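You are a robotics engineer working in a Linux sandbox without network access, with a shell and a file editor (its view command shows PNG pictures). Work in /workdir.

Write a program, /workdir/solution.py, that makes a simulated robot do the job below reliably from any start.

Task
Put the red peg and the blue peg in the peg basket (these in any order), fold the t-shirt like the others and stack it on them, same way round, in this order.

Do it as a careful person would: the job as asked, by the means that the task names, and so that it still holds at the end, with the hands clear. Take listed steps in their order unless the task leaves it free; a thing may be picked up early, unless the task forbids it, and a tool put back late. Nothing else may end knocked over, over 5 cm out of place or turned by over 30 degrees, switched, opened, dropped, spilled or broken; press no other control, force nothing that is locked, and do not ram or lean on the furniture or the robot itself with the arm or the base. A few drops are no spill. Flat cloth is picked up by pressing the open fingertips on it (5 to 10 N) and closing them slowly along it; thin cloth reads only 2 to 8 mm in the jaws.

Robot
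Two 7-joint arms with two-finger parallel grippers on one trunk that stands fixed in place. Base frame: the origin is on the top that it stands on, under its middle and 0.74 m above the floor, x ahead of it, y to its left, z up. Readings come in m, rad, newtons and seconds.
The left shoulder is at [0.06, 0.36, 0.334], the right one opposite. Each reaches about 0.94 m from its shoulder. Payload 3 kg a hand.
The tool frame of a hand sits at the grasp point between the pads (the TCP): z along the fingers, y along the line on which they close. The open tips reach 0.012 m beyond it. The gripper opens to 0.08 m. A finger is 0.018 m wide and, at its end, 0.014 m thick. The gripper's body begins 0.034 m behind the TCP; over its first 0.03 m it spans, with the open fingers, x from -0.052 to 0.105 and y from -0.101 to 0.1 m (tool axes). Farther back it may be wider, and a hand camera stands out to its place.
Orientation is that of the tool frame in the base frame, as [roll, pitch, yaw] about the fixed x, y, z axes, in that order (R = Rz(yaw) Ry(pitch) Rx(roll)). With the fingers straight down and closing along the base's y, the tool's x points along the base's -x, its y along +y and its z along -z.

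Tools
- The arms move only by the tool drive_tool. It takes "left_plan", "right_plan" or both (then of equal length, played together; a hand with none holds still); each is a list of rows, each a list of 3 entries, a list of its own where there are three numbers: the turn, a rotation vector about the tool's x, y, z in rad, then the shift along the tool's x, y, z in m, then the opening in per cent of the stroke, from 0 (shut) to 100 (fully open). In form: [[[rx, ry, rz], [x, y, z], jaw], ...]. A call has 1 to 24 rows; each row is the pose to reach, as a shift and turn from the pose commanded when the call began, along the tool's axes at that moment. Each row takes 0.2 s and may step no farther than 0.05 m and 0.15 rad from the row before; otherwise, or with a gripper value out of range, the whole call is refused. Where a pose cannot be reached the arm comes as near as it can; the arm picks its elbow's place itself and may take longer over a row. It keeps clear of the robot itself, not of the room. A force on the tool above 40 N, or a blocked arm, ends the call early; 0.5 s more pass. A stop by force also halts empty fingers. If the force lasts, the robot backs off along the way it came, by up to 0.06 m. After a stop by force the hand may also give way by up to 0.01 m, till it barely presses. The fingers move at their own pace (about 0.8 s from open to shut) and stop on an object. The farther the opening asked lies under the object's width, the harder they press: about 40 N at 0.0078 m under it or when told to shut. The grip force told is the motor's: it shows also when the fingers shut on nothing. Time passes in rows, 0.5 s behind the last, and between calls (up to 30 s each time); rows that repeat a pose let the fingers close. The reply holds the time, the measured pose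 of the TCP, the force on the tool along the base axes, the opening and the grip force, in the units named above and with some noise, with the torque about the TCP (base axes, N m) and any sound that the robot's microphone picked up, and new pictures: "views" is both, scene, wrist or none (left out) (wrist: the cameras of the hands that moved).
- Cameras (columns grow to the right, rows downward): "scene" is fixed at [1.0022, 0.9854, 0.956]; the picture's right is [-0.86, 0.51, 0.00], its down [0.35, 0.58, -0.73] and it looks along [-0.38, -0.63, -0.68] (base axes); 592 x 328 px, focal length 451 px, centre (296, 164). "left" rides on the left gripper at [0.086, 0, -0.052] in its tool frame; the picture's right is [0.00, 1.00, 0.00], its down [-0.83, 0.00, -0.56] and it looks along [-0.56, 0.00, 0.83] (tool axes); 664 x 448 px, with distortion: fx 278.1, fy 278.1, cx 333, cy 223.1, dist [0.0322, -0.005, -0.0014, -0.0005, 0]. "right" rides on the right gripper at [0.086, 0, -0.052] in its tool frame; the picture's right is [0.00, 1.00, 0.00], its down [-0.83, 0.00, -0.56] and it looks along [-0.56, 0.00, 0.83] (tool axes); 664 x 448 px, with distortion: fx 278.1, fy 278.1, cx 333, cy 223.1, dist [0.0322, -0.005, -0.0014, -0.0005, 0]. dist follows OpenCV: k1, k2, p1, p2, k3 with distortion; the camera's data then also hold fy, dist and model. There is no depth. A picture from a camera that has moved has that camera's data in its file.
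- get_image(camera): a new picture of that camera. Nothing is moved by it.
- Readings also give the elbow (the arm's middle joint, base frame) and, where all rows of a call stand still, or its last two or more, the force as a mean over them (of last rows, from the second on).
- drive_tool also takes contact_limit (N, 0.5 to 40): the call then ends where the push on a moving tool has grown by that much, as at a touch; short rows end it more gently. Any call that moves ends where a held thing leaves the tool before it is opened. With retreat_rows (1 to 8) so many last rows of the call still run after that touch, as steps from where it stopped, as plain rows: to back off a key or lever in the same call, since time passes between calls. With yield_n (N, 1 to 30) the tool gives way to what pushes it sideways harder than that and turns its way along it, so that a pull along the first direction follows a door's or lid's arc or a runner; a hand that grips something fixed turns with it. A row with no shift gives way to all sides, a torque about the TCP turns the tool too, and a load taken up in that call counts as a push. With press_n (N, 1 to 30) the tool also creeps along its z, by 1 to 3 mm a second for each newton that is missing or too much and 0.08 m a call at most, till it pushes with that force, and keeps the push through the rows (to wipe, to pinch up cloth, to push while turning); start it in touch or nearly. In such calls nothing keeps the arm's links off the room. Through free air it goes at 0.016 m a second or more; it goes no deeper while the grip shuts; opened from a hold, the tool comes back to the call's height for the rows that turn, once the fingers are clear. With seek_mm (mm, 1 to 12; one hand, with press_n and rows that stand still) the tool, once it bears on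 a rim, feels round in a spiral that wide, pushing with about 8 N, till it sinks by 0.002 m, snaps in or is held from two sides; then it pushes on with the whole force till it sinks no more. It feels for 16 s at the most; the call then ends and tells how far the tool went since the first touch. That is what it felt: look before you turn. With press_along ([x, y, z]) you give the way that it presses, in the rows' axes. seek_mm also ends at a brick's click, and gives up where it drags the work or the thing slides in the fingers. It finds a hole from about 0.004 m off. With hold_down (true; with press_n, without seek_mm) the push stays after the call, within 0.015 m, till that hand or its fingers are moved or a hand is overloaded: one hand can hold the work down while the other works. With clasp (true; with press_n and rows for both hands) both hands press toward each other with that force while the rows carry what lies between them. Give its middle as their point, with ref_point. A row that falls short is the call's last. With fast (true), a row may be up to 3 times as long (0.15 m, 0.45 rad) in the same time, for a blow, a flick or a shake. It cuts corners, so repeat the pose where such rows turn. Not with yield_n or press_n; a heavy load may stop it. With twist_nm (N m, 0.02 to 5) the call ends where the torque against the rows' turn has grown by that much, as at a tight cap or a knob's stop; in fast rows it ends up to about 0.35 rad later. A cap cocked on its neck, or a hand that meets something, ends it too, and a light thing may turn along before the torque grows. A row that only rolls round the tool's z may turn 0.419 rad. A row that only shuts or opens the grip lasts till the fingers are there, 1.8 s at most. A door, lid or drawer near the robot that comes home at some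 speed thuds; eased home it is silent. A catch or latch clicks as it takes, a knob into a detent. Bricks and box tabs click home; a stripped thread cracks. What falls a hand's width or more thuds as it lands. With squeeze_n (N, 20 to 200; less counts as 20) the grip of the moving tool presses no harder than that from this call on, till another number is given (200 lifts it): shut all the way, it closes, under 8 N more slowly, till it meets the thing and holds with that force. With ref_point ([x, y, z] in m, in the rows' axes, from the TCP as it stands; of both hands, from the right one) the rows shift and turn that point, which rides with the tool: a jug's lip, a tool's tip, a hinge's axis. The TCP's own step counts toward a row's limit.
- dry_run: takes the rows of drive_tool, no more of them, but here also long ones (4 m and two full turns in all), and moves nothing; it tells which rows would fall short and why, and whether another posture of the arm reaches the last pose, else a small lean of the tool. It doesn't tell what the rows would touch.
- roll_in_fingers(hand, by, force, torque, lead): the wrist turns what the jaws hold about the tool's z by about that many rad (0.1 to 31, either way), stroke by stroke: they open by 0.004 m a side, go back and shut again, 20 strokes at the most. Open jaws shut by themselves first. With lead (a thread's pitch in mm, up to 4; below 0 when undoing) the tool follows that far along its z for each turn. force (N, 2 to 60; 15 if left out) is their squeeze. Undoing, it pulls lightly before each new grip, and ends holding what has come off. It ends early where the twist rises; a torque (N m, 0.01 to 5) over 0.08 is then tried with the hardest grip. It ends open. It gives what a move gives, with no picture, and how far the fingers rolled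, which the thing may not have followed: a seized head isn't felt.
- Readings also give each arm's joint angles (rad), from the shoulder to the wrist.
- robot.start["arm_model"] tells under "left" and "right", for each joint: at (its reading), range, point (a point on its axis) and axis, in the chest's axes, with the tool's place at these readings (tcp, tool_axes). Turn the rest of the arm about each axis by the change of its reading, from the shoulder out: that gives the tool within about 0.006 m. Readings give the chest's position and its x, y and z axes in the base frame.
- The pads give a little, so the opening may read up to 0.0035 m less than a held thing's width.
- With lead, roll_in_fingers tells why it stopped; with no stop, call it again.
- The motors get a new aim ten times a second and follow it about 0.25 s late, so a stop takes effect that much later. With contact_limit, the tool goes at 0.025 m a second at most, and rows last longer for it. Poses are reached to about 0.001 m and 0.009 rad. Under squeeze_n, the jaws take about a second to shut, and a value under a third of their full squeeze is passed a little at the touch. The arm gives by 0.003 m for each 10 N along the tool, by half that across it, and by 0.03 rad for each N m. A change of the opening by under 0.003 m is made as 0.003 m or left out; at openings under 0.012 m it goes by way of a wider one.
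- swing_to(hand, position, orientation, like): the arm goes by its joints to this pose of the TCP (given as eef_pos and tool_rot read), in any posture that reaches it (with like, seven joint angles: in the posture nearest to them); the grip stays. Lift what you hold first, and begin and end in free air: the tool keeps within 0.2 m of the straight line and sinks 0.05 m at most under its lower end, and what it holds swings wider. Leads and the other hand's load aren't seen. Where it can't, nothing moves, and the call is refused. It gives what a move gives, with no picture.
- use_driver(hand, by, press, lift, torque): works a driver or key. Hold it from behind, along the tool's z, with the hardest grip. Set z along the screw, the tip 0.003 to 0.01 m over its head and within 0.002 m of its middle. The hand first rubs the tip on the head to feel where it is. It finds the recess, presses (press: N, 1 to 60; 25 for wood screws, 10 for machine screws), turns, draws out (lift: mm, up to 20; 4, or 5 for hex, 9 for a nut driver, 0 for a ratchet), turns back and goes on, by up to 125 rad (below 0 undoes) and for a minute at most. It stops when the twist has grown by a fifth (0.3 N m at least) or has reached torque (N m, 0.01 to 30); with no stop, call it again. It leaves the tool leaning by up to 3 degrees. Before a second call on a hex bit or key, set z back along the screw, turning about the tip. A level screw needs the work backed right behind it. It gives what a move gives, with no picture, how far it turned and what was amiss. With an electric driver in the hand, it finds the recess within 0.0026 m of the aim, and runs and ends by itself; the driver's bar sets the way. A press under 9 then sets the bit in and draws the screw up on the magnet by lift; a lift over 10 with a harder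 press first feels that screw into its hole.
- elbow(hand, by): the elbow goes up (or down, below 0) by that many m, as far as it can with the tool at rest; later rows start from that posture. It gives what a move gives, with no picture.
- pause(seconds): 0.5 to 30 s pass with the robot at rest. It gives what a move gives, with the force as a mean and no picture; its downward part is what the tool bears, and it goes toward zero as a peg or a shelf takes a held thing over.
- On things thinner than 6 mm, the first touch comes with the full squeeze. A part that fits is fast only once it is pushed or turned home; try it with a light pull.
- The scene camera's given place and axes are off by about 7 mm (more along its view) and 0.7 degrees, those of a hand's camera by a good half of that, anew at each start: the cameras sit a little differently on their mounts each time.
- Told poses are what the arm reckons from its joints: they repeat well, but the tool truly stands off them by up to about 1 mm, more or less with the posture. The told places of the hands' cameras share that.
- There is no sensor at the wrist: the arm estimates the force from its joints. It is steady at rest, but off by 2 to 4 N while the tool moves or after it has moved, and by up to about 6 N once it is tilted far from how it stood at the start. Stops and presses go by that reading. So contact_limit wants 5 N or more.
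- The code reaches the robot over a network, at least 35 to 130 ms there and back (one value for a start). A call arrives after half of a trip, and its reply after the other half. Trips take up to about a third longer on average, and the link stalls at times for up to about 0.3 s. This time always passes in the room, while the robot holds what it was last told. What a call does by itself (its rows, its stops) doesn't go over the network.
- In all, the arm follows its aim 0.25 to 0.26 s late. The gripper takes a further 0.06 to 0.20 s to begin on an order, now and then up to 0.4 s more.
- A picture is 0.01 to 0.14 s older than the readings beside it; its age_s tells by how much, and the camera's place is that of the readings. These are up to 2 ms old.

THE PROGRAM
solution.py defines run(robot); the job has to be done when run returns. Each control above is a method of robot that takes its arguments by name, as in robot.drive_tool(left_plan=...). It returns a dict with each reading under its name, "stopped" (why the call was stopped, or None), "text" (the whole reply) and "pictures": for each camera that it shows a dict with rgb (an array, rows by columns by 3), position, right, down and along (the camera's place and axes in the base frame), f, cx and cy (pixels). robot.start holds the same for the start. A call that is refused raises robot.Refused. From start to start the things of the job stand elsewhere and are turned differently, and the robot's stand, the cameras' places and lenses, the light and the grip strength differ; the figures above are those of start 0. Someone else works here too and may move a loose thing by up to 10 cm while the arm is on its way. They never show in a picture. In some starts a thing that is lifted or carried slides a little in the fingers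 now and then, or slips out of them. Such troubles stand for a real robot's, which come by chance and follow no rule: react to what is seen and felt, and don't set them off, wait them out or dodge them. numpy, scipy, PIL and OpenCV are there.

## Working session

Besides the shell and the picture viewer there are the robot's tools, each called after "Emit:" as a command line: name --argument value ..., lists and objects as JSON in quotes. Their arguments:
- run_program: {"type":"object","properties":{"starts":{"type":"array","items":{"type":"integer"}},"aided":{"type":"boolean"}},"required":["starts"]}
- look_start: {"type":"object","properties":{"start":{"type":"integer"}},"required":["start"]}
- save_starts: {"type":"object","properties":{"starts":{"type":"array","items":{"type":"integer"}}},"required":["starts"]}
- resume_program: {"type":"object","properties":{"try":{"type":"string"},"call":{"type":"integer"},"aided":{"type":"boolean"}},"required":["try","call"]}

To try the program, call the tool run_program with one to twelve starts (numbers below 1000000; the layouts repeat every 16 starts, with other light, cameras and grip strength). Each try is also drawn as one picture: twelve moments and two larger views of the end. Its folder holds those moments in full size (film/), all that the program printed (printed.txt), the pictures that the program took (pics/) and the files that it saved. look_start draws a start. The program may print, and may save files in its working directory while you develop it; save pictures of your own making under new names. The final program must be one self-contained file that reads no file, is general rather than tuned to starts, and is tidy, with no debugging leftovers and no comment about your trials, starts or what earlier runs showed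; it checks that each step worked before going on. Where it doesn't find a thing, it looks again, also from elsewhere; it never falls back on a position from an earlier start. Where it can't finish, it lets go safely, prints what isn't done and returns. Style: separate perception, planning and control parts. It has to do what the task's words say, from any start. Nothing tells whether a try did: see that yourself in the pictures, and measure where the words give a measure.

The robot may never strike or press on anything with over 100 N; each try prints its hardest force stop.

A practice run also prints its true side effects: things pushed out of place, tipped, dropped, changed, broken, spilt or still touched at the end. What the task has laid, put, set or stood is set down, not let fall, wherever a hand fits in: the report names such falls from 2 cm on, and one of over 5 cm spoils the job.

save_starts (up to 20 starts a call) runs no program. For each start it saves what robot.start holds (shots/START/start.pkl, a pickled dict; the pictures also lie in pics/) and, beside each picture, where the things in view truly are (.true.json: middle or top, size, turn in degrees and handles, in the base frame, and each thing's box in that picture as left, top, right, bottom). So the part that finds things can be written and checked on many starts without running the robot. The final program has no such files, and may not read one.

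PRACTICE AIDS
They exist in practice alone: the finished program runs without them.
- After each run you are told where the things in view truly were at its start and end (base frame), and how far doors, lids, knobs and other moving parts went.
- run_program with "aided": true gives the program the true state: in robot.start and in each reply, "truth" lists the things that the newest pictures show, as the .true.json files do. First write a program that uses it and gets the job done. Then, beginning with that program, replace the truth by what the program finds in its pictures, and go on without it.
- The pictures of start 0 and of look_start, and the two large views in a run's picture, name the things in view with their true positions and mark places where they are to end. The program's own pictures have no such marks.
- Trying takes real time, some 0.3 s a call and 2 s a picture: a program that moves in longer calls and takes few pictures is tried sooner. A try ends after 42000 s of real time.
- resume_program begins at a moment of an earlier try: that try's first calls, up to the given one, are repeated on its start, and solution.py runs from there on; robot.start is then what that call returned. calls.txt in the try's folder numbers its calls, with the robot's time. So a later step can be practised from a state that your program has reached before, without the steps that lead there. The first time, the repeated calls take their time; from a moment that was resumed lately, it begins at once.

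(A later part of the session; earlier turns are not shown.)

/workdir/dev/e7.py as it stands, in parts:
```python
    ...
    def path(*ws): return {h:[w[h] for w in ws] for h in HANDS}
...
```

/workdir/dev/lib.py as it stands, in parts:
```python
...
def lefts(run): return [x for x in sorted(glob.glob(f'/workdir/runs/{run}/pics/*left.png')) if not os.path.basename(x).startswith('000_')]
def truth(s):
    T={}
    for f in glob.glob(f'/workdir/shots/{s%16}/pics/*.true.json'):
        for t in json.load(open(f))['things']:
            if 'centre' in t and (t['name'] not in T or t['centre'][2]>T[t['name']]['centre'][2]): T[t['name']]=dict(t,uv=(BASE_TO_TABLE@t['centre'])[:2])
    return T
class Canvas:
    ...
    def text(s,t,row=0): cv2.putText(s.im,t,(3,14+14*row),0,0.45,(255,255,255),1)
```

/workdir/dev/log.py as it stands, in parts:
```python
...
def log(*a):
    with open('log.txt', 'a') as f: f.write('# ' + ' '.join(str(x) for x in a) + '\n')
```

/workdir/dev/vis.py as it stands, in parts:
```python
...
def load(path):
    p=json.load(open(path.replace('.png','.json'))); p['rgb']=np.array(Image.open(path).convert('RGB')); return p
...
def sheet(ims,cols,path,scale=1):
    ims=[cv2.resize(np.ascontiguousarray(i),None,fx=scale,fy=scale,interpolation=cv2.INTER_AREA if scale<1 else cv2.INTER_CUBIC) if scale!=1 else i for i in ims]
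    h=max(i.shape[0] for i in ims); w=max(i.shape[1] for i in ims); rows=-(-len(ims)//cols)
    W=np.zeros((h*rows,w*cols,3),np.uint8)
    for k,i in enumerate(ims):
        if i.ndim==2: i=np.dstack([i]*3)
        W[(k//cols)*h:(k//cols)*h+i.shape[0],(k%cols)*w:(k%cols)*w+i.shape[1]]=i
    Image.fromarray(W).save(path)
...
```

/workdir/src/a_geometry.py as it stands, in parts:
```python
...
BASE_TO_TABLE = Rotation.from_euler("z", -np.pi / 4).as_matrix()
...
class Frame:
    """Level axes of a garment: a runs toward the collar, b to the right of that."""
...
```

```bash
cd /workdir; cat dev/strip.py dev/lib.py dev/pics.py; ls runs/012_start33/film runs/012_start33/pics | head -60; cat runs/012_start33/printed.txt | head -20; python - <<'E'
import pickle
s=pickle.load(open('shots/0/start.pkl','rb')) if __import__('os').path.exists('shots/0/start.pkl') else None
import glob
f=glob.glob('shots/*/start.pkl')[0]
s=pickle.load(open(f,'rb'))
print(s.keys())
for h in ('left','right'):
    m=s['arm_model'][h]
    print(m)
E
```

```text
exec(open('/workdir/dev/lib.py').read())
# survey pictures of runs, one row (or more) per start
cols=int(sys.argv[2]) if len(sys.argv)>2 else 7; res=float(sys.argv[3]) if len(sys.argv)>3 else 0.0033; lim=int(sys.argv[4]) if len(sys.argv)>4 else 14
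out=[]
for d in sorted(glob.glob('/workdir/runs/%s*'%sys.argv[1])):
    row=[]
    for f in lefts(os.path.basename(d))[1:]:
        p=load(f); e=BASE_TO_TABLE@p['position']
        if abs(e[0]-0.46)<0.02 and e[2]>0.5:
            c=Canvas(p,box=(0.12,0.86,-0.5,0.18),res=res); c.text(d.split('start')[1]+' '+os.path.basename(f)[:3]); row.append(c.im)
    row=row[:lim]; row+=[np.zeros((9,9,3),np.uint8)]*(-len(row)%cols); out+=row
sheet(out,cols,'/workdir/view/a.png')
import sys,glob,os,time; sys.path.insert(0,'/workdir/dev')
import vis; from vis import load,sheet,topuv,json
exec(''.join(open(f).read() for f in sorted(glob.glob('/workdir/src/[abc]_*.py'))))
def lefts(run): return [x for x in sorted(glob.glob(f'/workdir/runs/{run}/pics/*left.png')) if not os.path.basename(x).startswith('000_')]
def truth(s):
    T={}
    for f in glob.glob(f'/workdir/shots/{s%16}/pics/*.true.json'):
        for t in json.load(open(f))['things']:
            if 'centre' in t and (t['name'] not in T or t['centre'][2]>T[t['name']]['centre'][2]): T[t['name']]=dict(t,uv=(BASE_TO_TABLE@t['centre'])[:2])
    return T
class Canvas:
    def __init__(s,pic,box=(0.1,0.86,-0.52,0.18),res=0.002,z=0.004):
        s.box,s.res=box,res; s.im=topuv(pic,*box,res=res,z=z,grid=False)
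    def px(s,p): p=np.asarray(p); return np.stack([(p[...,0]-s.box[0])/s.res,(s.box[3]-p[...,1])/s.res],-1).round().astype(np.int32)
    def line(s,pts,c=(0,255,255),closed=False): cv2.polylines(s.im,[s.px(np.array(pts))],closed,c,1)
    def dot(s,p,c=(255,0,0)): cv2.circle(s.im,tuple(int(x) for x in s.px(p)),3,c,-1)
    def text(s,t,row=0): cv2.putText(s.im,t,(3,14+14*row),0,0.45,(255,255,255),1)
import sys,glob,os; sys.path.insert(0,'/workdir/dev')
from vis import *
run=sorted(glob.glob('/workdir/runs/%s*'%sys.argv[1]))[0]
pat=sys.argv[2] if len(sys.argv)>2 else ''
sc=float(sys.argv[3]) if len(sys.argv)>3 else 0.6
import re
f=[x for x in sorted(glob.glob(run+'/pics/*.png')) if '000_' not in os.path.basename(x) and re.search(pat,os.path.basename(x))]
ims=[]
for x in f:
    im=np.array(Image.open(x).convert('RGB')); cv2.putText(im,os.path.basename(x)[:-4],(5,25),0,0.8,(0,255,255),2); ims.append(im)
print(len(ims))
sheet(ims,max(1,int(1400/(664*sc))),'/workdir/view/a.png',sc)
runs/012_start33/film:
00_0s.png
01_13s.png
02_32s.png
03_43s.png
04_61s.png
05_73s.png
06_94s.png
07_105s.png
08_129s.png
09_151s.png
10_184s.png
11_203s.png

runs/012_start33/pics:
000_left.json
000_left.png
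000_right.json
000_right.png
000_scene.json
000_scene.png
002_left.json
002_left.png
005_left.json
005_left.png
007_left.json
007_left.png
010_left.json
010_left.png
012_left.json
012_left.png
015_left.json
015_left.png
017_left.json
017_left.png
019_left.json
019_left.png
026_left.json
026_left.png
029_left.json
029_left.png
036_left.json
036_left.png
039_left.json
039_left.png
046_left.json
046_left.png
048_left.json
048_left.png
056_left.json
056_left.png
058_left.json
058_left.png
068_left.json
068_left.png
081_left.json
081_left.png
092_left.json
092_left.png
102_left.json
{'jaw': 0.028, 'slack': 0.0, 'rise': 0.6, 'sweep': 0.0}
[]
Traceback (most recent call last):
  File "solution.py", line 1044, in run
    ShirtWork(arms, room).do()
    ~~~~~~~~~~~~~~~~~~~~~~~~^^
  File "solution.py", line 1027, in do
    self.fold_side(shirt, hem, -1, 0.107, 0.025)
    ~~~~~~~~~~~~~~^^^^^^^^^^^^^^^^^^^^^^^^^^^^^^
  File "solution.py", line 985, in fold_side
    self.arms.pinch(grips)
    ~~~~~~~~~~~~~~~^^^^^^^
  File "solution.py", line 629, in pinch
    self.play(rows)
    ~~~~~~~~~^^^^^^
  File "solution.py", line 591, in play
dict_keys(['stopped', 'text', 'time_s', 'left_eef_pos', 'left_tool_rot', 'left_ft_force', 'left_moment', 'left_opening', 'left_finger_force', 'left_joint angles', 'left_elbow', 'right_eef_pos', 'right_tool_rot', 'right_ft_force', 'right_moment', 'right_opening', 'right_finger_force', 'right_joint angles', 'right_elbow', 'chest position', 'chest axes', 'pictures', 'arm_model'])
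{'at': [-0.22951, -0.2166, 0.02147, 2.46371, 0.00628, 0.895, -0.21241], 'range': [[-2.86234, 2.86234], [-1.72788, 1.72788], [-2.86234, 2.86234], [0.10472, 3.03687], [-2.86234, 2.86234], [-0.57596, 3.12414], [-3.64774, 2.07694]], 'point': [[0.06, 0.36, 0.0], [0.06, 0.36, 0.0], [-0.0061, 0.3446, 0.3087], [0.0727, 0.3612, 0.3264], [0.416, 0.4347, 0.1503], [0.416, 0.4347, 0.1503], [0.502, 0.4532, 0.0433]], 'axis': [[0.0, 0.0, -1.0], [-0.2275, 0.9738, 0.0], [0.2092, 0.0489, -0.9766], [-0.2071, 0.9783, 0.0046], [-0.7623, -0.1643, 0.626], [-0.2109, 0.9775, -0.0002], [0.0006, 0.0004, 1.0]], 'slides': [False, False, False, False, False, False, False], 'tcp': [0.5019, 0.4531, -0.0567], 'tool_axes': [[-1.0, -0.0002, 0.0006], [-0.0002, 1.0, -0.0004], [-0.0006, -0.0004, -1.0]]}
{'at': [0.54926, 0.34627, 0.10594, 1.59872, -0.0384, 1.19887, 0.6627], 'range': [[-2.86234, 2.86234], [-1.72788, 1.72788], [-2.86234, 2.86234], [0.10472, 3.03687], [-2.86234, 2.86234], [-0.57596, 3.12414], [-3.64774, 2.07694]], 'point': [[0.06, -0.36, 0.0], [0.06, -0.36, 0.0], [0.1515, -0.304, 0.2973], [0.2128, -0.2563, 0.2694], [0.5203, -0.0202, 0.2066], [0.5203, -0.0202, 0.2066], [0.5896, 0.034, 0.0996]], 'axis': [[0.0, 0.0, 1.0], [-0.522, 0.8529, 0.0], [0.2895, 0.1772, 0.9406], [-0.6039, 0.7962, 0.0359], [0.7342, 0.5733, -0.3636], [-0.6154, 0.7882, 0.0001], [-0.0002, 0.0, -1.0]], 'slides': [False, False, False, False, False, False, False], 'tcp': [0.5896, 0.034, -0.0004], 'tool_axes': [[-1.0, -0.0002, 0.0002], [-0.0002, 1.0, 0.0], [-0.0002, 0.0, -1.0]]}
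```

View /workdir/runs/012_start33/film.png

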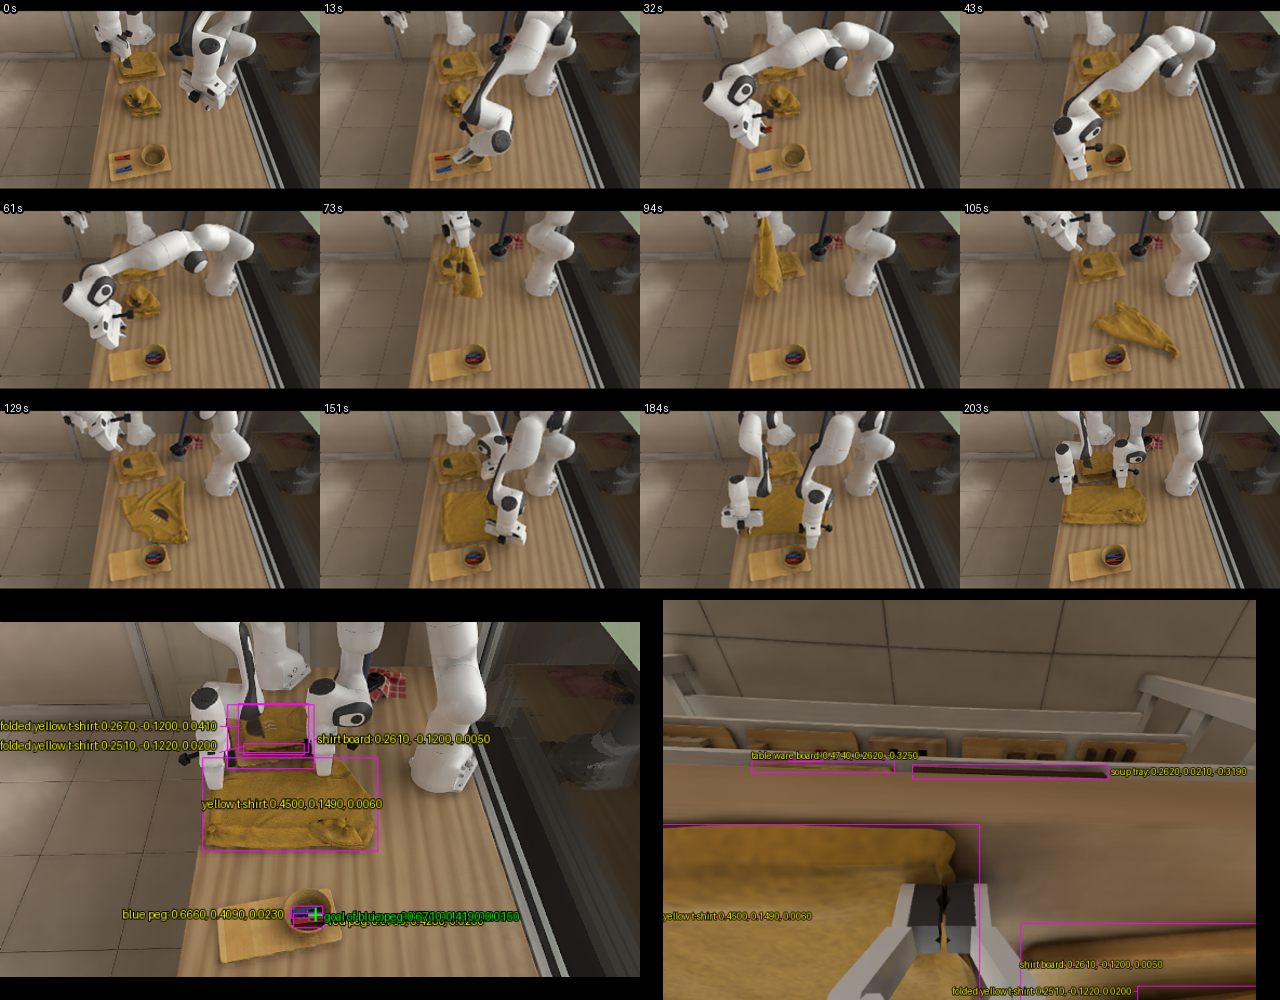

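```bash
cd /workdir; python - <<'E'
exec(open('dev/lib.py').read())
for s in range(16):
    T=truth(s)
    b=T['shirt board']; p=T['folded yellow t-shirt']; t=[k for k in T if 'tray' in k or 'board' in k]
    if s==0: print(b,p,t, T.keys())
    bf=Frame(b['uv'],np.radians(b.get('yaw',b.get('turn',0))-45))
    print(s,b['uv'].round(3),b['size'],b.get('yaw',b.get('turn')),'| pile',p['uv'].round(3),p['size'],p.get('yaw',p.get('turn')),'| basket',T['peg basket']['uv'].round(3), [(k,T[k]['uv'].round(3).tolist(),T[k]['size'],T[k].get('yaw',T[k].get('turn'))) for k in t if 'peg' in k])
E
```

```text
Traceback (most recent call last):
  File "<stdin>", line 4, in <module>
KeyError: 'shirt board'
```

```bash
cd /workdir; ls shots shots/0/pics; python - <<'E'
import json,glob
for f in glob.glob('shots/0/pics/*scene.true.json'):
    for t in json.load(open(f))['things']: print(t)
E
```

```text
shots:
0
1
10
11
12
13
14
15
2
3
4
5
6
7
8
9

shots/0/pics:
000_left.json
000_left.png
000_left.true.json
000_right.json
000_right.png
000_right.true.json
000_scene.json
000_scene.png
000_scene.true.json
{'name': 'red peg', 'centre': [0.747, 0.301, 0.018], 'size': [0.021, 0.072, 0.016], 'yaw': 23.0, 'tilt': 0, 'foot_top_z': [0.01, 0.026], 'box': [233, 238, 259, 258]}
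{'name': 'peg basket', 'top': [0.708, 0.441, 0.015], 'size': [0.064, 0.064], 'yaw': -152.0}
{'name': 'blue peg', 'centre': [0.8, 0.329, 0.018], 'size': [0.021, 0.072, 0.016], 'yaw': 32.0, 'tilt': 0, 'foot_top_z': [0.01, 0.026], 'box': [217, 255, 246, 274]}
{'name': 'yellow t-shirt', 'centre': [0.446, 0.119, 0.035], 'corners': [[0.475, -0.005, 0.004], [0.537, 0.17, 0.006], [0.424, 0.235, 0.01], [0.359, 0.087, 0.01]], 'top_z': 0.128, 'own_corners': [[0.5, 0.059, 0.002], [0.434, 0.1, 0.001], [0.504, 0.201, 0.001], [0.438, 0.025, 0.003]], 'lies_open': 0.17, 'neck': [0.419, 0.221, 0.002], 'box': [273, 133, 336, 195]}
{'name': 'peg basket', 'centre': [0.708, 0.441, 0.033], 'size': [0.114, 0.114, 0.046], 'yaw': -152.0, 'tilt': 0, 'foot_top_z': [0.01, 0.056], 'box': [262, 252, 310, 299]}
```

```bash
cd /workdir; python - <<'E'
exec(open('dev/lib.py').read())
for s in range(16):
    T=truth(s)
    if 'shirt board' not in T: print(s,list(T)); continue
    b=T['shirt board']; p=T.get('folded yellow t-shirt')
    print(s,b['uv'].round(3),b['size'],b.get('yaw'),'| pile',p and (p['uv'].round(3),p.get('size'),p.get('yaw')),[(k,T[k]['uv'].round(3).tolist(),T[k]['size'],T[k].get('yaw')) for k in T if 'tray' in k or ('board' in k and k!='shirt board')])
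E
grep -h -i -o '"name": "[^"]*"' shots/*/pics/*.true.json | sort | uniq -c
```

```text
0 ['red peg', 'blue peg', 'yellow t-shirt', 'peg basket']
1 ['red peg', 'blue peg', 'yellow t-shirt', 'peg basket']
2 ['red peg', 'blue peg', 'yellow t-shirt', 'peg basket']
3 ['red peg', 'blue peg', 'yellow t-shirt', 'peg basket', 'peg board']
4 ['red peg', 'blue peg', 'yellow t-shirt', 'peg basket', 'peg board']
5 ['red peg', 'blue peg', 'yellow t-shirt', 'peg basket', 'peg board']
6 ['red peg', 'blue peg', 'yellow t-shirt', 'peg basket', 'peg board']
7 ['red peg', 'blue peg', 'yellow t-shirt', 'peg basket', 'peg board']
8 ['red peg', 'blue peg', 'yellow t-shirt', 'peg basket']
9 [ 0.1   -0.239] [0.25, 0.3, 0.01] 51.0 | pile (array([ 0.104, -0.244]), [0.215, 0.244, 0.021], 53.0) []
10 ['red peg', 'blue peg', 'yellow t-shirt', 'peg basket']
11 [ 0.118 -0.264] [0.25, 0.3, 0.01] 23.0 | pile (array([ 0.12 , -0.269]), [0.215, 0.244, 0.021], 24.0) []
12 ['red peg', 'blue peg', 'yellow t-shirt', 'peg basket']
13 ['red peg', 'blue peg', 'yellow t-shirt', 'peg basket']
14 ['red peg', 'blue peg', 'yellow t-shirt', 'peg basket', 'peg board']
15 ['red peg', 'blue peg', 'yellow t-shirt', 'peg basket']
     48 "name": "blue peg"
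     12 "name": "folded yellow t-shirt"
     96 "name": "peg basket"
     18 "name": "peg board"
     48 "name": "red peg"
      6 "name": "shirt board"
     48 "name": "yellow t-shirt"
```

```bash
cd /workdir; python - <<'E'
exec(open('dev/lib.py').read())
for f in glob.glob('shots/*/pics/*.true.json'):
    for t in json.load(open(f))['things']:
        if t['name'] in('peg board','shirt board','folded yellow t-shirt'): print(f.split('/')[1],t['name'],(BASE_TO_TABLE@t['centre']).round(3),t.get('size'),t.get('yaw'))
E
python dev/pics.py 012_start33 '(005|102)_left' 1.0
```

```text
3 peg board [ 0.764 -0.254  0.005] [0.14, 0.28, 0.01] 57.0
3 peg board [ 0.764 -0.254  0.005] [0.14, 0.28, 0.01] 57.0
3 peg board [ 0.764 -0.254  0.005] [0.14, 0.28, 0.01] 57.0
5 peg board [ 0.775 -0.272  0.005] [0.14, 0.28, 0.01] 64.0
5 peg board [ 0.775 -0.272  0.005] [0.14, 0.28, 0.01] 64.0
5 peg board [ 0.775 -0.272  0.005] [0.14, 0.28, 0.01] 64.0
9 folded yellow t-shirt [ 0.104 -0.244  0.041] [0.215, 0.244, 0.021] 53.0
9 folded yellow t-shirt [ 0.094 -0.233  0.02 ] [0.215, 0.244, 0.021] 50.0
9 shirt board [ 0.1   -0.239  0.005] [0.25, 0.3, 0.01] 51.0
9 folded yellow t-shirt [ 0.104 -0.244  0.041] [0.215, 0.244, 0.021] 53.0
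9 folded yellow t-shirt [ 0.094 -0.233  0.02 ] [0.215, 0.244, 0.021] 50.0
9 shirt board [ 0.1   -0.239  0.005] [0.25, 0.3, 0.01] 51.0
9 folded yellow t-shirt [ 0.104 -0.244  0.041] [0.215, 0.244, 0.021] 53.0
9 folded yellow t-shirt [ 0.094 -0.233  0.02 ] [0.215, 0.244, 0.021] 50.0
9 shirt board [ 0.1   -0.239  0.005] [0.25, 0.3, 0.01] 51.0
11 folded yellow t-shirt [ 0.12  -0.269  0.041] [0.215, 0.244, 0.021] 24.0
11 folded yellow t-shirt [ 0.117 -0.26   0.02 ] [0.215, 0.244, 0.021] 22.0
11 shirt board [ 0.118 -0.264  0.005] [0.25, 0.3, 0.01] 23.0
11 folded yellow t-shirt [ 0.12  -0.269  0.041] [0.215, 0.244, 0.021] 24.0
11 folded yellow t-shirt [ 0.117 -0.26   0.02 ] [0.215, 0.244, 0.021] 22.0
11 shirt board [ 0.118 -0.264  0.005] [0.25, 0.3, 0.01] 23.0
11 folded yellow t-shirt [ 0.12  -0.269  0.041] [0.215, 0.244, 0.021] 24.0
11 folded yellow t-shirt [ 0.117 -0.26   0.02 ] [0.215, 0.244, 0.021] 22.0
11 shirt board [ 0.118 -0.264  0.005] [0.25, 0.3, 0.01] 23.0
6 peg board [ 0.812 -0.245  0.005] [0.14, 0.28, 0.01] 55.0
6 peg board [ 0.812 -0.245  0.005] [0.14, 0.28, 0.01] 55.0
6 peg board [ 0.812 -0.245  0.005] [0.14, 0.28, 0.01] 55.0
14 peg board [ 0.801 -0.268  0.005] [0.14, 0.28, 0.01] 54.0
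14 peg board [ 0.801 -0.268  0.005] [0.14, 0.28, 0.01] 54.0
14 peg board [ 0.801 -0.268  0.005] [0.14, 0.28, 0.01] 54.0
7 peg board [ 0.764 -0.276  0.005] [0.14, 0.28, 0.01] 53.0
7 peg board [ 0.764 -0.276  0.005] [0.14, 0.28, 0.01] 53.0
7 peg board [ 0.764 -0.276  0.005] [0.14, 0.28, 0.01] 53.0
4 peg board [ 0.812 -0.281  0.005] [0.14, 0.28, 0.01] 62.0
4 peg board [ 0.812 -0.281  0.005] [0.14, 0.28, 0.01] 62.0
4 peg board [ 0.812 -0.281  0.005] [0.14, 0.28, 0.01] 62.0
2
```

View /workdir/view/a.png

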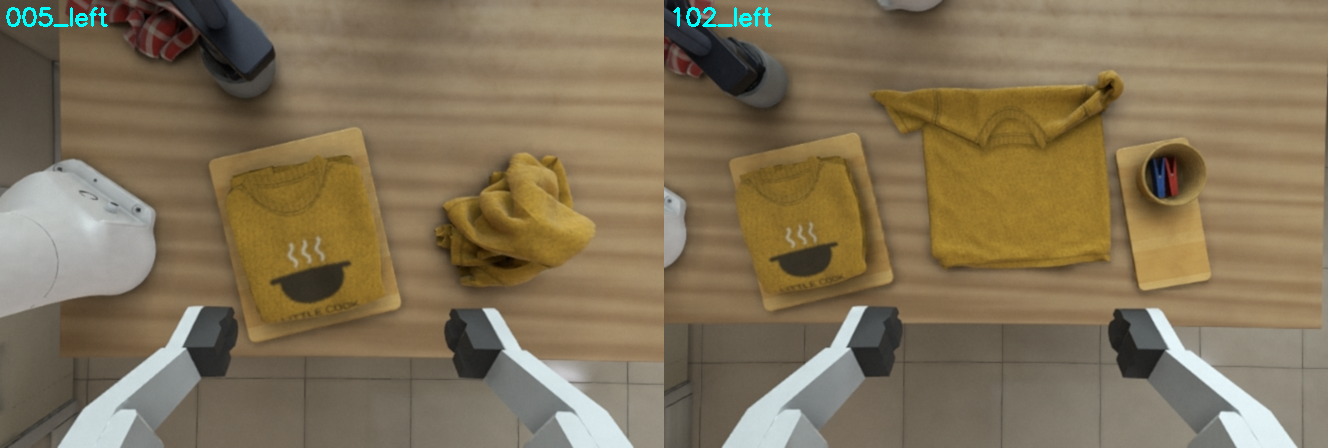

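```bash
cd /workdir; cat > dev/last.py <<'E'
exec(open('/workdir/dev/lib.py').read())
# last N survey pictures of each matching run, enlarged
n=int(sys.argv[2]); res=float(sys.argv[3]) if len(sys.argv)>3 else 0.0016
out=[]
for d in sorted(glob.glob('/workdir/runs/%s*'%sys.argv[1])):
    row=[]
    for f in lefts(os.path.basename(d)):
        p=load(f); e=BASE_TO_TABLE@p['position']
        if abs(e[0]-0.46)<0.08 and e[2]>0.3:
            c=Canvas(p,box=(0.18,0.74,-0.5,0.06),res=res); c.text(d.split('start')[1]+' '+os.path.basename(f)[:3]); row.append(c.im)
    row=row[-n:]; row+=[np.zeros((9,9,3),np.uint8)]*(n-len(row)); out+=row
sheet(out,n,'/workdir/view/a.png')
E
python dev/last.py '012_start3[37]' 3 0.0012
```

```text
(no output)
```

View /workdir/view/a.png

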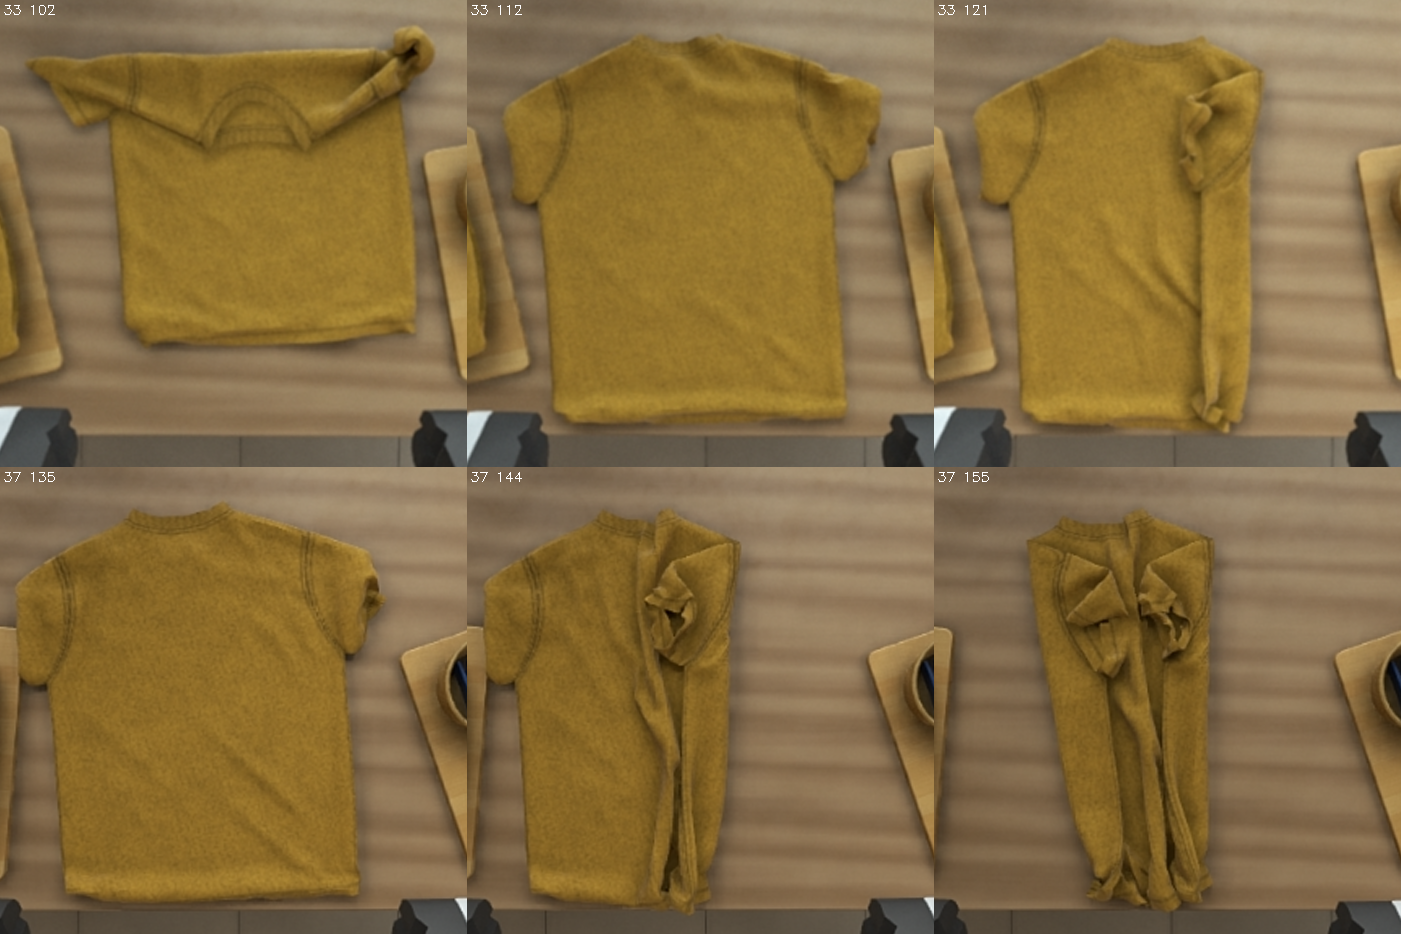

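```bash
cd /workdir; cat > dev/pinches.py <<'E'
import re,sys,glob
pat=re.compile(r'([lr]):\[([^\]]*)\] y(\S+) o(\S+) F\[([^\]]*)\] q\[([^\]]*)\]')
for f in sorted(glob.glob('/workdir/runs/%s*/log.txt'%sys.argv[1])):
    L=[(l.split()[0],float(l.split()[2][2:]),pat.findall(l)) for l in open(f) if l[0]!='#']
    out=[]
    for i in range(2,len(L)-1):
        for k in (0,1):
            a,b,c=(L[j][2][k] for j in (i-1,i,i+1))
            z=lambda x: float(x[1].split(',')[2])*1e3; F=lambda x:x[4].split(',')[2]
            if float(a[3])>20 and float(b[3])<16 and z(b)<22:
                out.append(f"{L[i][0]}{b[0]} z{z(a):.0f}/{z(b):.0f} F{F(a)}/{F(b)} o{b[3]}>{c[3]} dt{L[i][1]-L[i-1][1]:.1f}")
    print(f.split('/')[-2],'; '.join(out))
E
python dev/pinches.py 012; grep -B1 -A1 STOP runs/012_start32/log.txt | cut -c1-250 | head -12; grep -A3 'fell short' runs/012_start32/log.txt | head -5 | cut -c1-600;  grep -B3 -m1 'fell short' runs/012_start32/log.txt | cut -c1-600
```

```text
012_start32 58l z20/15 F2/6 o3.9>3.8 dt2.8; 66l z21/14 F1/4 o6.4>6.0 dt6.4; 75l z21/15 F1/6 o8.1>4.9 dt6.3; 75r z20/16 F-1/4 o7.0>6.8 dt6.3; 83l z21/13 F1/0 o4.7>4.6 dt2.7; 83r z20/15 F0/6 o4.2>3.9 dt2.7; 99l z22/18 F2/18 o3.6>3.5 dt2.2
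012_start33 58l z20/15 F1/4 o4.6>4.4 dt2.6; 67l z20/16 F1/10 o7.4>7.0 dt3.0; 67r z20/15 F0/5 o4.2>4.0 dt3.0; 75l z20/15 F1/7 o6.2>6.0 dt6.3; 75r z21/15 F1/6 o4.8>4.8 dt6.3; 83l z20/15 F0/6 o3.8>3.8 dt2.8; 83r z20/15 F1/4 o4.2>4.2 dt2.8; 91l z22/16 F2/5 o3.0>3.0 dt2.6; 91r z23/17 F0/5 o3.6>3.6 dt2.6
012_start37 68r z21/15 F-1/4 o2.6>2.6 dt6.1; 76l z22/16 F0/5 o3.7>3.7 dt2.9; 85l z21/16 F-1/6 o5.3>4.6 dt3.0; 85r z20/15 F0/3 o4.2>4.0 dt3.0; 93l z20/14 F0/5 o6.2>4.8 dt6.1; 93r z21/15 F1/4 o3.7>3.5 dt6.1; 101l z21/15 F-1/5 o2.9>2.9 dt2.1; 101r z20/15 F1/8 o4.6>4.6 dt2.1; 109l z21/17 F-1/8 o2.6>2.6 dt2.7; 109r z23/17 F-1/5 o3.3>3.1 dt2.7; 117r z21/17 F1/7 o2.2>2.2 dt1.7
012_start41 116l z20/18 F3/13 o6.2>5.1 dt2.6; 124l z20/12 F0/0 o5.1>5.1 dt6.3; 124r z20/14 F-1/5 o3.9>3.9 dt6.3
17 drive_tool t=23.6 l:[0.741,-0.315,0.045] y-1.94 o40.0 F[0,1,0] q[-0.1,0.9,0.2,1.5,-0.4,0.8,-0.8] r:[0.101,-0.6,0.3] y-0.79 o80.0 F[-1,0,-2] q[0.2,-0.3,-0.2,2.5,-0.1,1.0,0.1]
18 drive_tool t=25.5 l:[0.741,-0.316,0.023] y-1.95 o40.0 F[-1,0,2] q[-0.1,0.9,0.2,1.5,-0.4,0.8,-0.8] r:[0.101,-0.6,0.3] y-0.79 o80.0 F[-1,-1,-2] q[0.2,-0.3,-0.2,2.5,-0.1,1.0,0.1] STOP stopped in row 3 (left hand): the force on the tool changed by as 
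19 drive_tool t=27.3 l:[0.741,-0.314,0.026] y-1.95 o16.6 F[0,1,0] q[-0.1,0.9,0.2,1.5,-0.4,0.8,-0.8] r:[0.101,-0.6,0.3] y-0.79 o80.0 F[-1,-1,-2] q[0.2,-0.3,-0.2,2.5,-0.1,1.0,0.1]
--
33 drive_tool t=45.1 l:[0.799,-0.334,0.045] y-1.78 o39.6 F[0,0,0] q[-0.1,1.0,0.2,1.2,-0.4,1.0,-0.8] r:[0.101,-0.6,0.3] y-0.79 o80.0 F[2,-2,-1] q[0.2,-0.3,-0.2,2.5,-0.1,1.0,0.1]
34 drive_tool t=47.0 l:[0.8,-0.334,0.023] y-1.78 o39.6 F[0,0,1] q[-0.1,1.1,0.2,1.2,-0.4,1.0,-0.8] r:[0.101,-0.6,0.3] y-0.79 o80.0 F[2,-3,-1] q[0.2,-0.3,-0.2,2.5,-0.1,1.0,0.1] STOP stopped in row 3 (left hand): the force on the tool changed by as much
35 drive_tool t=48.8 l:[0.797,-0.334,0.027] y-1.78 o16.5 F[0,1,0] q[-0.1,1.1,0.2,1.2,-0.4,1.0,-0.8] r:[0.101,-0.6,0.3] y-0.79 o80.0 F[2,-3,-1] q[0.2,-0.3,-0.2,2.5,-0.1,1.0,0.1]
--
# placed False Frame(origin=array([ 0.25037011, -0.14860377]), angle=np.float64(-0.12028602414077749)) uneven 0.028072889115444255
89 drive_tool t=191.2 l:[0.278,-0.013,0.056] y-1.69 o44.7 F[-1,1,0] q[-0.1,-1.5,1.9,3.0,1.7,1.6,-0.9] r:[0.244,-0.292,0.059] y1.06 o44.9 F[1,0,0] q[0.8,0.3,0.0,2.4,-0.0,0.5,-1.0] STOP stopped in row 19 (right hand): the force on the tool passed its l
# setback stopped in row 19 (right hand): the force on the tool passed its limit at 58 N (the readings are from after the stop); the commanded pose is now the measured one
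--
# setback the left hand fell short of its goal
101 drive_tool t=227.0 l:[0.271,-0.012,0.049] y-1.69 o3.5 F[-1,1,-1] q[-0.3,-0.7,1.8,3.0,1.6,0.7,-1.0] r:[0.245,-0.292,0.059] y1.65 o40.3 F[0,0,-3] q[0.9,0.3,-0.1,2.5,0.1,0.3,-1.7]
102 drive_tool t=232.2 l:[0.271,-0.012,0.049] y-1.69 o3.5 F[-1,1,-1] q[-0.3,-0.7,1.8,3.0,1.6,0.7,-1.0] r:[0.1,-0.6,0.3] y-0.78 o80.0 F[2,-2,0] q[0.3,-0.3,-0.3,2.5,-0.1,1.0,0.1]
103 drive_tool t=233.4 l:[0.271,-0.012,0.049] y-1.69 o39.5 F[-1,1,-1] q[-0.3,-0.7,1.8,3.0,1.6,0.7,-1.0] r:[0.1,-0.6,0.3] y-0.78 o80.0 F[2,-2,1] q[0.3,-0.3,-0.3,2.5,-0.1,1.0,0.1]
--
98 drive_tool t=222.6 l:[0.272,-0.011,0.022] y-1.69 o44.7 F[0,1,2] q[-0.4,-1.0,2.0,2.9,1.6,1.0,-1.0] r:[0.246,-0.293,0.028] y1.65 o44.9 F[3,-1,11] q[0.8,0.4,-0.0,2.4,0.2,0.4,-1.9]
99 drive_tool t=224.8 l:[0.274,-0.012,0.018] y-1.69 o3.6 F[2,4,18] q[-0.4,-1.0,2.0,2.9,1.6,1.0,-1.0] r:[0.244,-0.292,0.024] y1.65 o2.3 F[1,-1,-2] q[0.8,0.4,-0.0,2.4,0.2,0.4,-1.9]
100 drive_tool t=225.8 l:[0.271,-0.011,0.049] y-1.69 o3.5 F[-1,1,-1] q[-0.3,-0.7,1.8,3.0,1.6,0.7,-1.0] r:[0.245,-0.292,0.06] y1.65 o2.3 F[0,0,-3] q[0.9,0.3,-0.1,2.5,0.1,0.3,-1.7] | left hand out of reach, approached as far as the arm can: row 2 (row 2: joint 4 at its end (1 is at the shoulder); short by 0.006 m and 0.035 rad)
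# setback the left hand fell short of its goal
```

```bash
cd /workdir; python dev/pics.py 012_start33 '(017|019|026|029|036|039|046|048|056)_left' 0.6; sed -n 11,46p runs/012_start33/log.txt | cut -c1-95
```

```text
9
# mount [-0.0039 -0.0005 -0.0007 -0.0075  0.0088 -0.006 ] [4, 4, 4]
11 drive_tool t=19.4 l:[0.761,-0.302,0.24] y-1.57 o80.0 F[1,0,-1] q[0.1,1.0,0.1,0.7,-0.4,1.9,-0
12 get_image t=19.4 l:[0.761,-0.302,0.24] y-1.57 o80.0 F[1,0,-1] q[0.1,1.0,0.1,0.7,-0.4,1.9,-0.
# Room(pile=Frame(origin=array([ 0.10495189, -0.27374679]), angle=np.float64(1.815775422175701)
13 drive_tool t=20.8 l:[0.76,-0.301,0.238] y-1.58 o80.0 F[0,0,-2] q[0.1,1.0,0.1,0.7,-0.4,1.9,-0
14 get_image t=20.8 l:[0.76,-0.301,0.238] y-1.58 o80.0 F[0,0,-2] q[0.1,1.0,0.1,0.7,-0.4,1.9,-0.
15 drive_tool t=22.3 l:[0.763,-0.329,0.101] y-1.46 o45.0 F[-1,1,-1] q[-0.1,0.9,0.2,1.4,-0.3,1.0
16 get_image t=22.3 l:[0.763,-0.329,0.101] y-1.46 o45.0 F[-1,1,-1] q[-0.1,0.9,0.2,1.4,-0.3,1.0,
17 drive_tool t=23.6 l:[0.762,-0.331,0.044] y-1.46 o40.0 F[0,-1,0] q[-0.1,1.0,0.2,1.4,-0.3,0.9,
18 drive_tool t=25.4 l:[0.763,-0.331,0.024] y-1.46 o40.0 F[0,-1,1] q[-0.0,1.0,0.2,1.3,-0.3,0.9,
19 drive_tool t=27.2 l:[0.762,-0.331,0.026] y-1.47 o16.4 F[0,-1,0] q[-0.0,1.0,0.2,1.3,-0.3,0.9,
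# peg red Peg(place=array([ 0.76290063, -0.33062686]), axis=1.678441779429071) floor 0.0241
20 drive_tool t=28.4 l:[0.762,-0.331,0.083] y-1.47 o16.4 F[1,-1,-1] q[-0.1,0.9,0.2,1.4,-0.2,1.0
21 drive_tool t=30.1 l:[0.78,-0.18,0.084] y-1.46 o16.4 F[0,-1,-1] q[-0.3,0.6,0.2,1.9,-0.2,0.8,-
22 get_image t=30.1 l:[0.78,-0.18,0.084] y-1.46 o16.4 F[0,-1,-1] q[-0.3,0.6,0.2,1.9,-0.2,0.8,-0
# basket [ 0.76601775 -0.18169255] None
23 drive_tool t=32.3 l:[0.759,-0.303,0.238] y-1.57 o16.4 F[0,-1,-2] q[0.1,1.0,0.1,0.7,-0.4,1.9,
24 get_image t=32.3 l:[0.759,-0.303,0.238] y-1.57 o16.4 F[0,-1,-2] q[0.1,1.0,0.1,0.7,-0.4,1.9,-
25 drive_tool t=34.1 l:[0.779,-0.181,0.084] y-1.47 o16.4 F[0,-2,0] q[-0.3,0.6,0.2,1.9,-0.3,0.8,
26 drive_tool t=36.6 l:[0.779,-0.18,0.036] y-1.47 o16.4 F[1,0,1] q[-0.3,0.7,0.2,1.8,-0.3,0.7,-0
27 drive_tool t=37.5 l:[0.779,-0.18,0.036] y-1.47 o26.4 F[1,0,1] q[-0.3,0.7,0.2,1.8,-0.3,0.7,-0
28 drive_tool t=38.9 l:[0.779,-0.18,0.119] y-1.47 o26.4 F[0,-1,-1] q[-0.3,0.5,0.2,1.9,-0.2,0.8,
29 drive_tool t=40.8 l:[0.76,-0.302,0.239] y-1.57 o26.4 F[0,1,-1] q[0.1,1.0,0.1,0.7,-0.4,1.9,-0
30 get_image t=40.8 l:[0.76,-0.302,0.239] y-1.57 o26.4 F[0,1,-1] q[0.1,1.0,0.1,0.7,-0.4,1.9,-0.
31 drive_tool t=42.7 l:[0.824,-0.322,0.1] y-1.30 o44.4 F[1,0,0] q[-0.1,1.0,0.2,1.1,-0.3,1.1,-0.
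32 get_image t=42.7 l:[0.824,-0.322,0.1] y-1.30 o44.4 F[1,0,0] q[-0.1,1.0,0.2,1.1,-0.3,1.1,-0.4
33 drive_tool t=44.0 l:[0.823,-0.322,0.044] y-1.30 o40.4 F[0,1,0] q[-0.1,1.1,0.2,1.1,-0.3,1.1,-
34 drive_tool t=45.9 l:[0.824,-0.322,0.024] y-1.31 o40.4 F[-1,0,1] q[-0.1,1.1,0.2,1.1,-0.3,1.0,
35 drive_tool t=47.6 l:[0.823,-0.321,0.027] y-1.30 o16.4 F[0,0,0] q[-0.1,1.1,0.2,1.1,-0.3,1.1,-
# peg blue Peg(place=array([ 0.82326739, -0.32133049]), axis=1.8357616987781977) floor 0.0238
36 drive_tool t=48.8 l:[0.823,-0.32,0.082] y-1.30 o16.4 F[-1,0,-1] q[-0.1,1.0,0.2,1.1,-0.3,1.1,
37 drive_tool t=50.5 l:[0.755,-0.182,0.084] y-1.42 o16.4 F[0,0,0] q[-0.3,0.6,0.2,1.9,-0.3,0.7,-
38 get_image t=50.5 l:[0.755,-0.182,0.084] y-1.42 o16.4 F[0,0,0] q[-0.3,0.6,0.2,1.9,-0.3,0.7,-0
# basket [ 0.76830357 -0.18003583] None
39 drive_tool t=52.6 l:[0.76,-0.303,0.239] y-1.57 o16.4 F[0,0,0] q[0.1,1.0,0.2,0.7,-0.5,1.9,-0.
40 get_image t=52.6 l:[0.76,-0.303,0.239] y-1.57 o16.4 F[0,0,0] q[0.1,1.0,0.2,0.7,-0.5,1.9,-0.6
```

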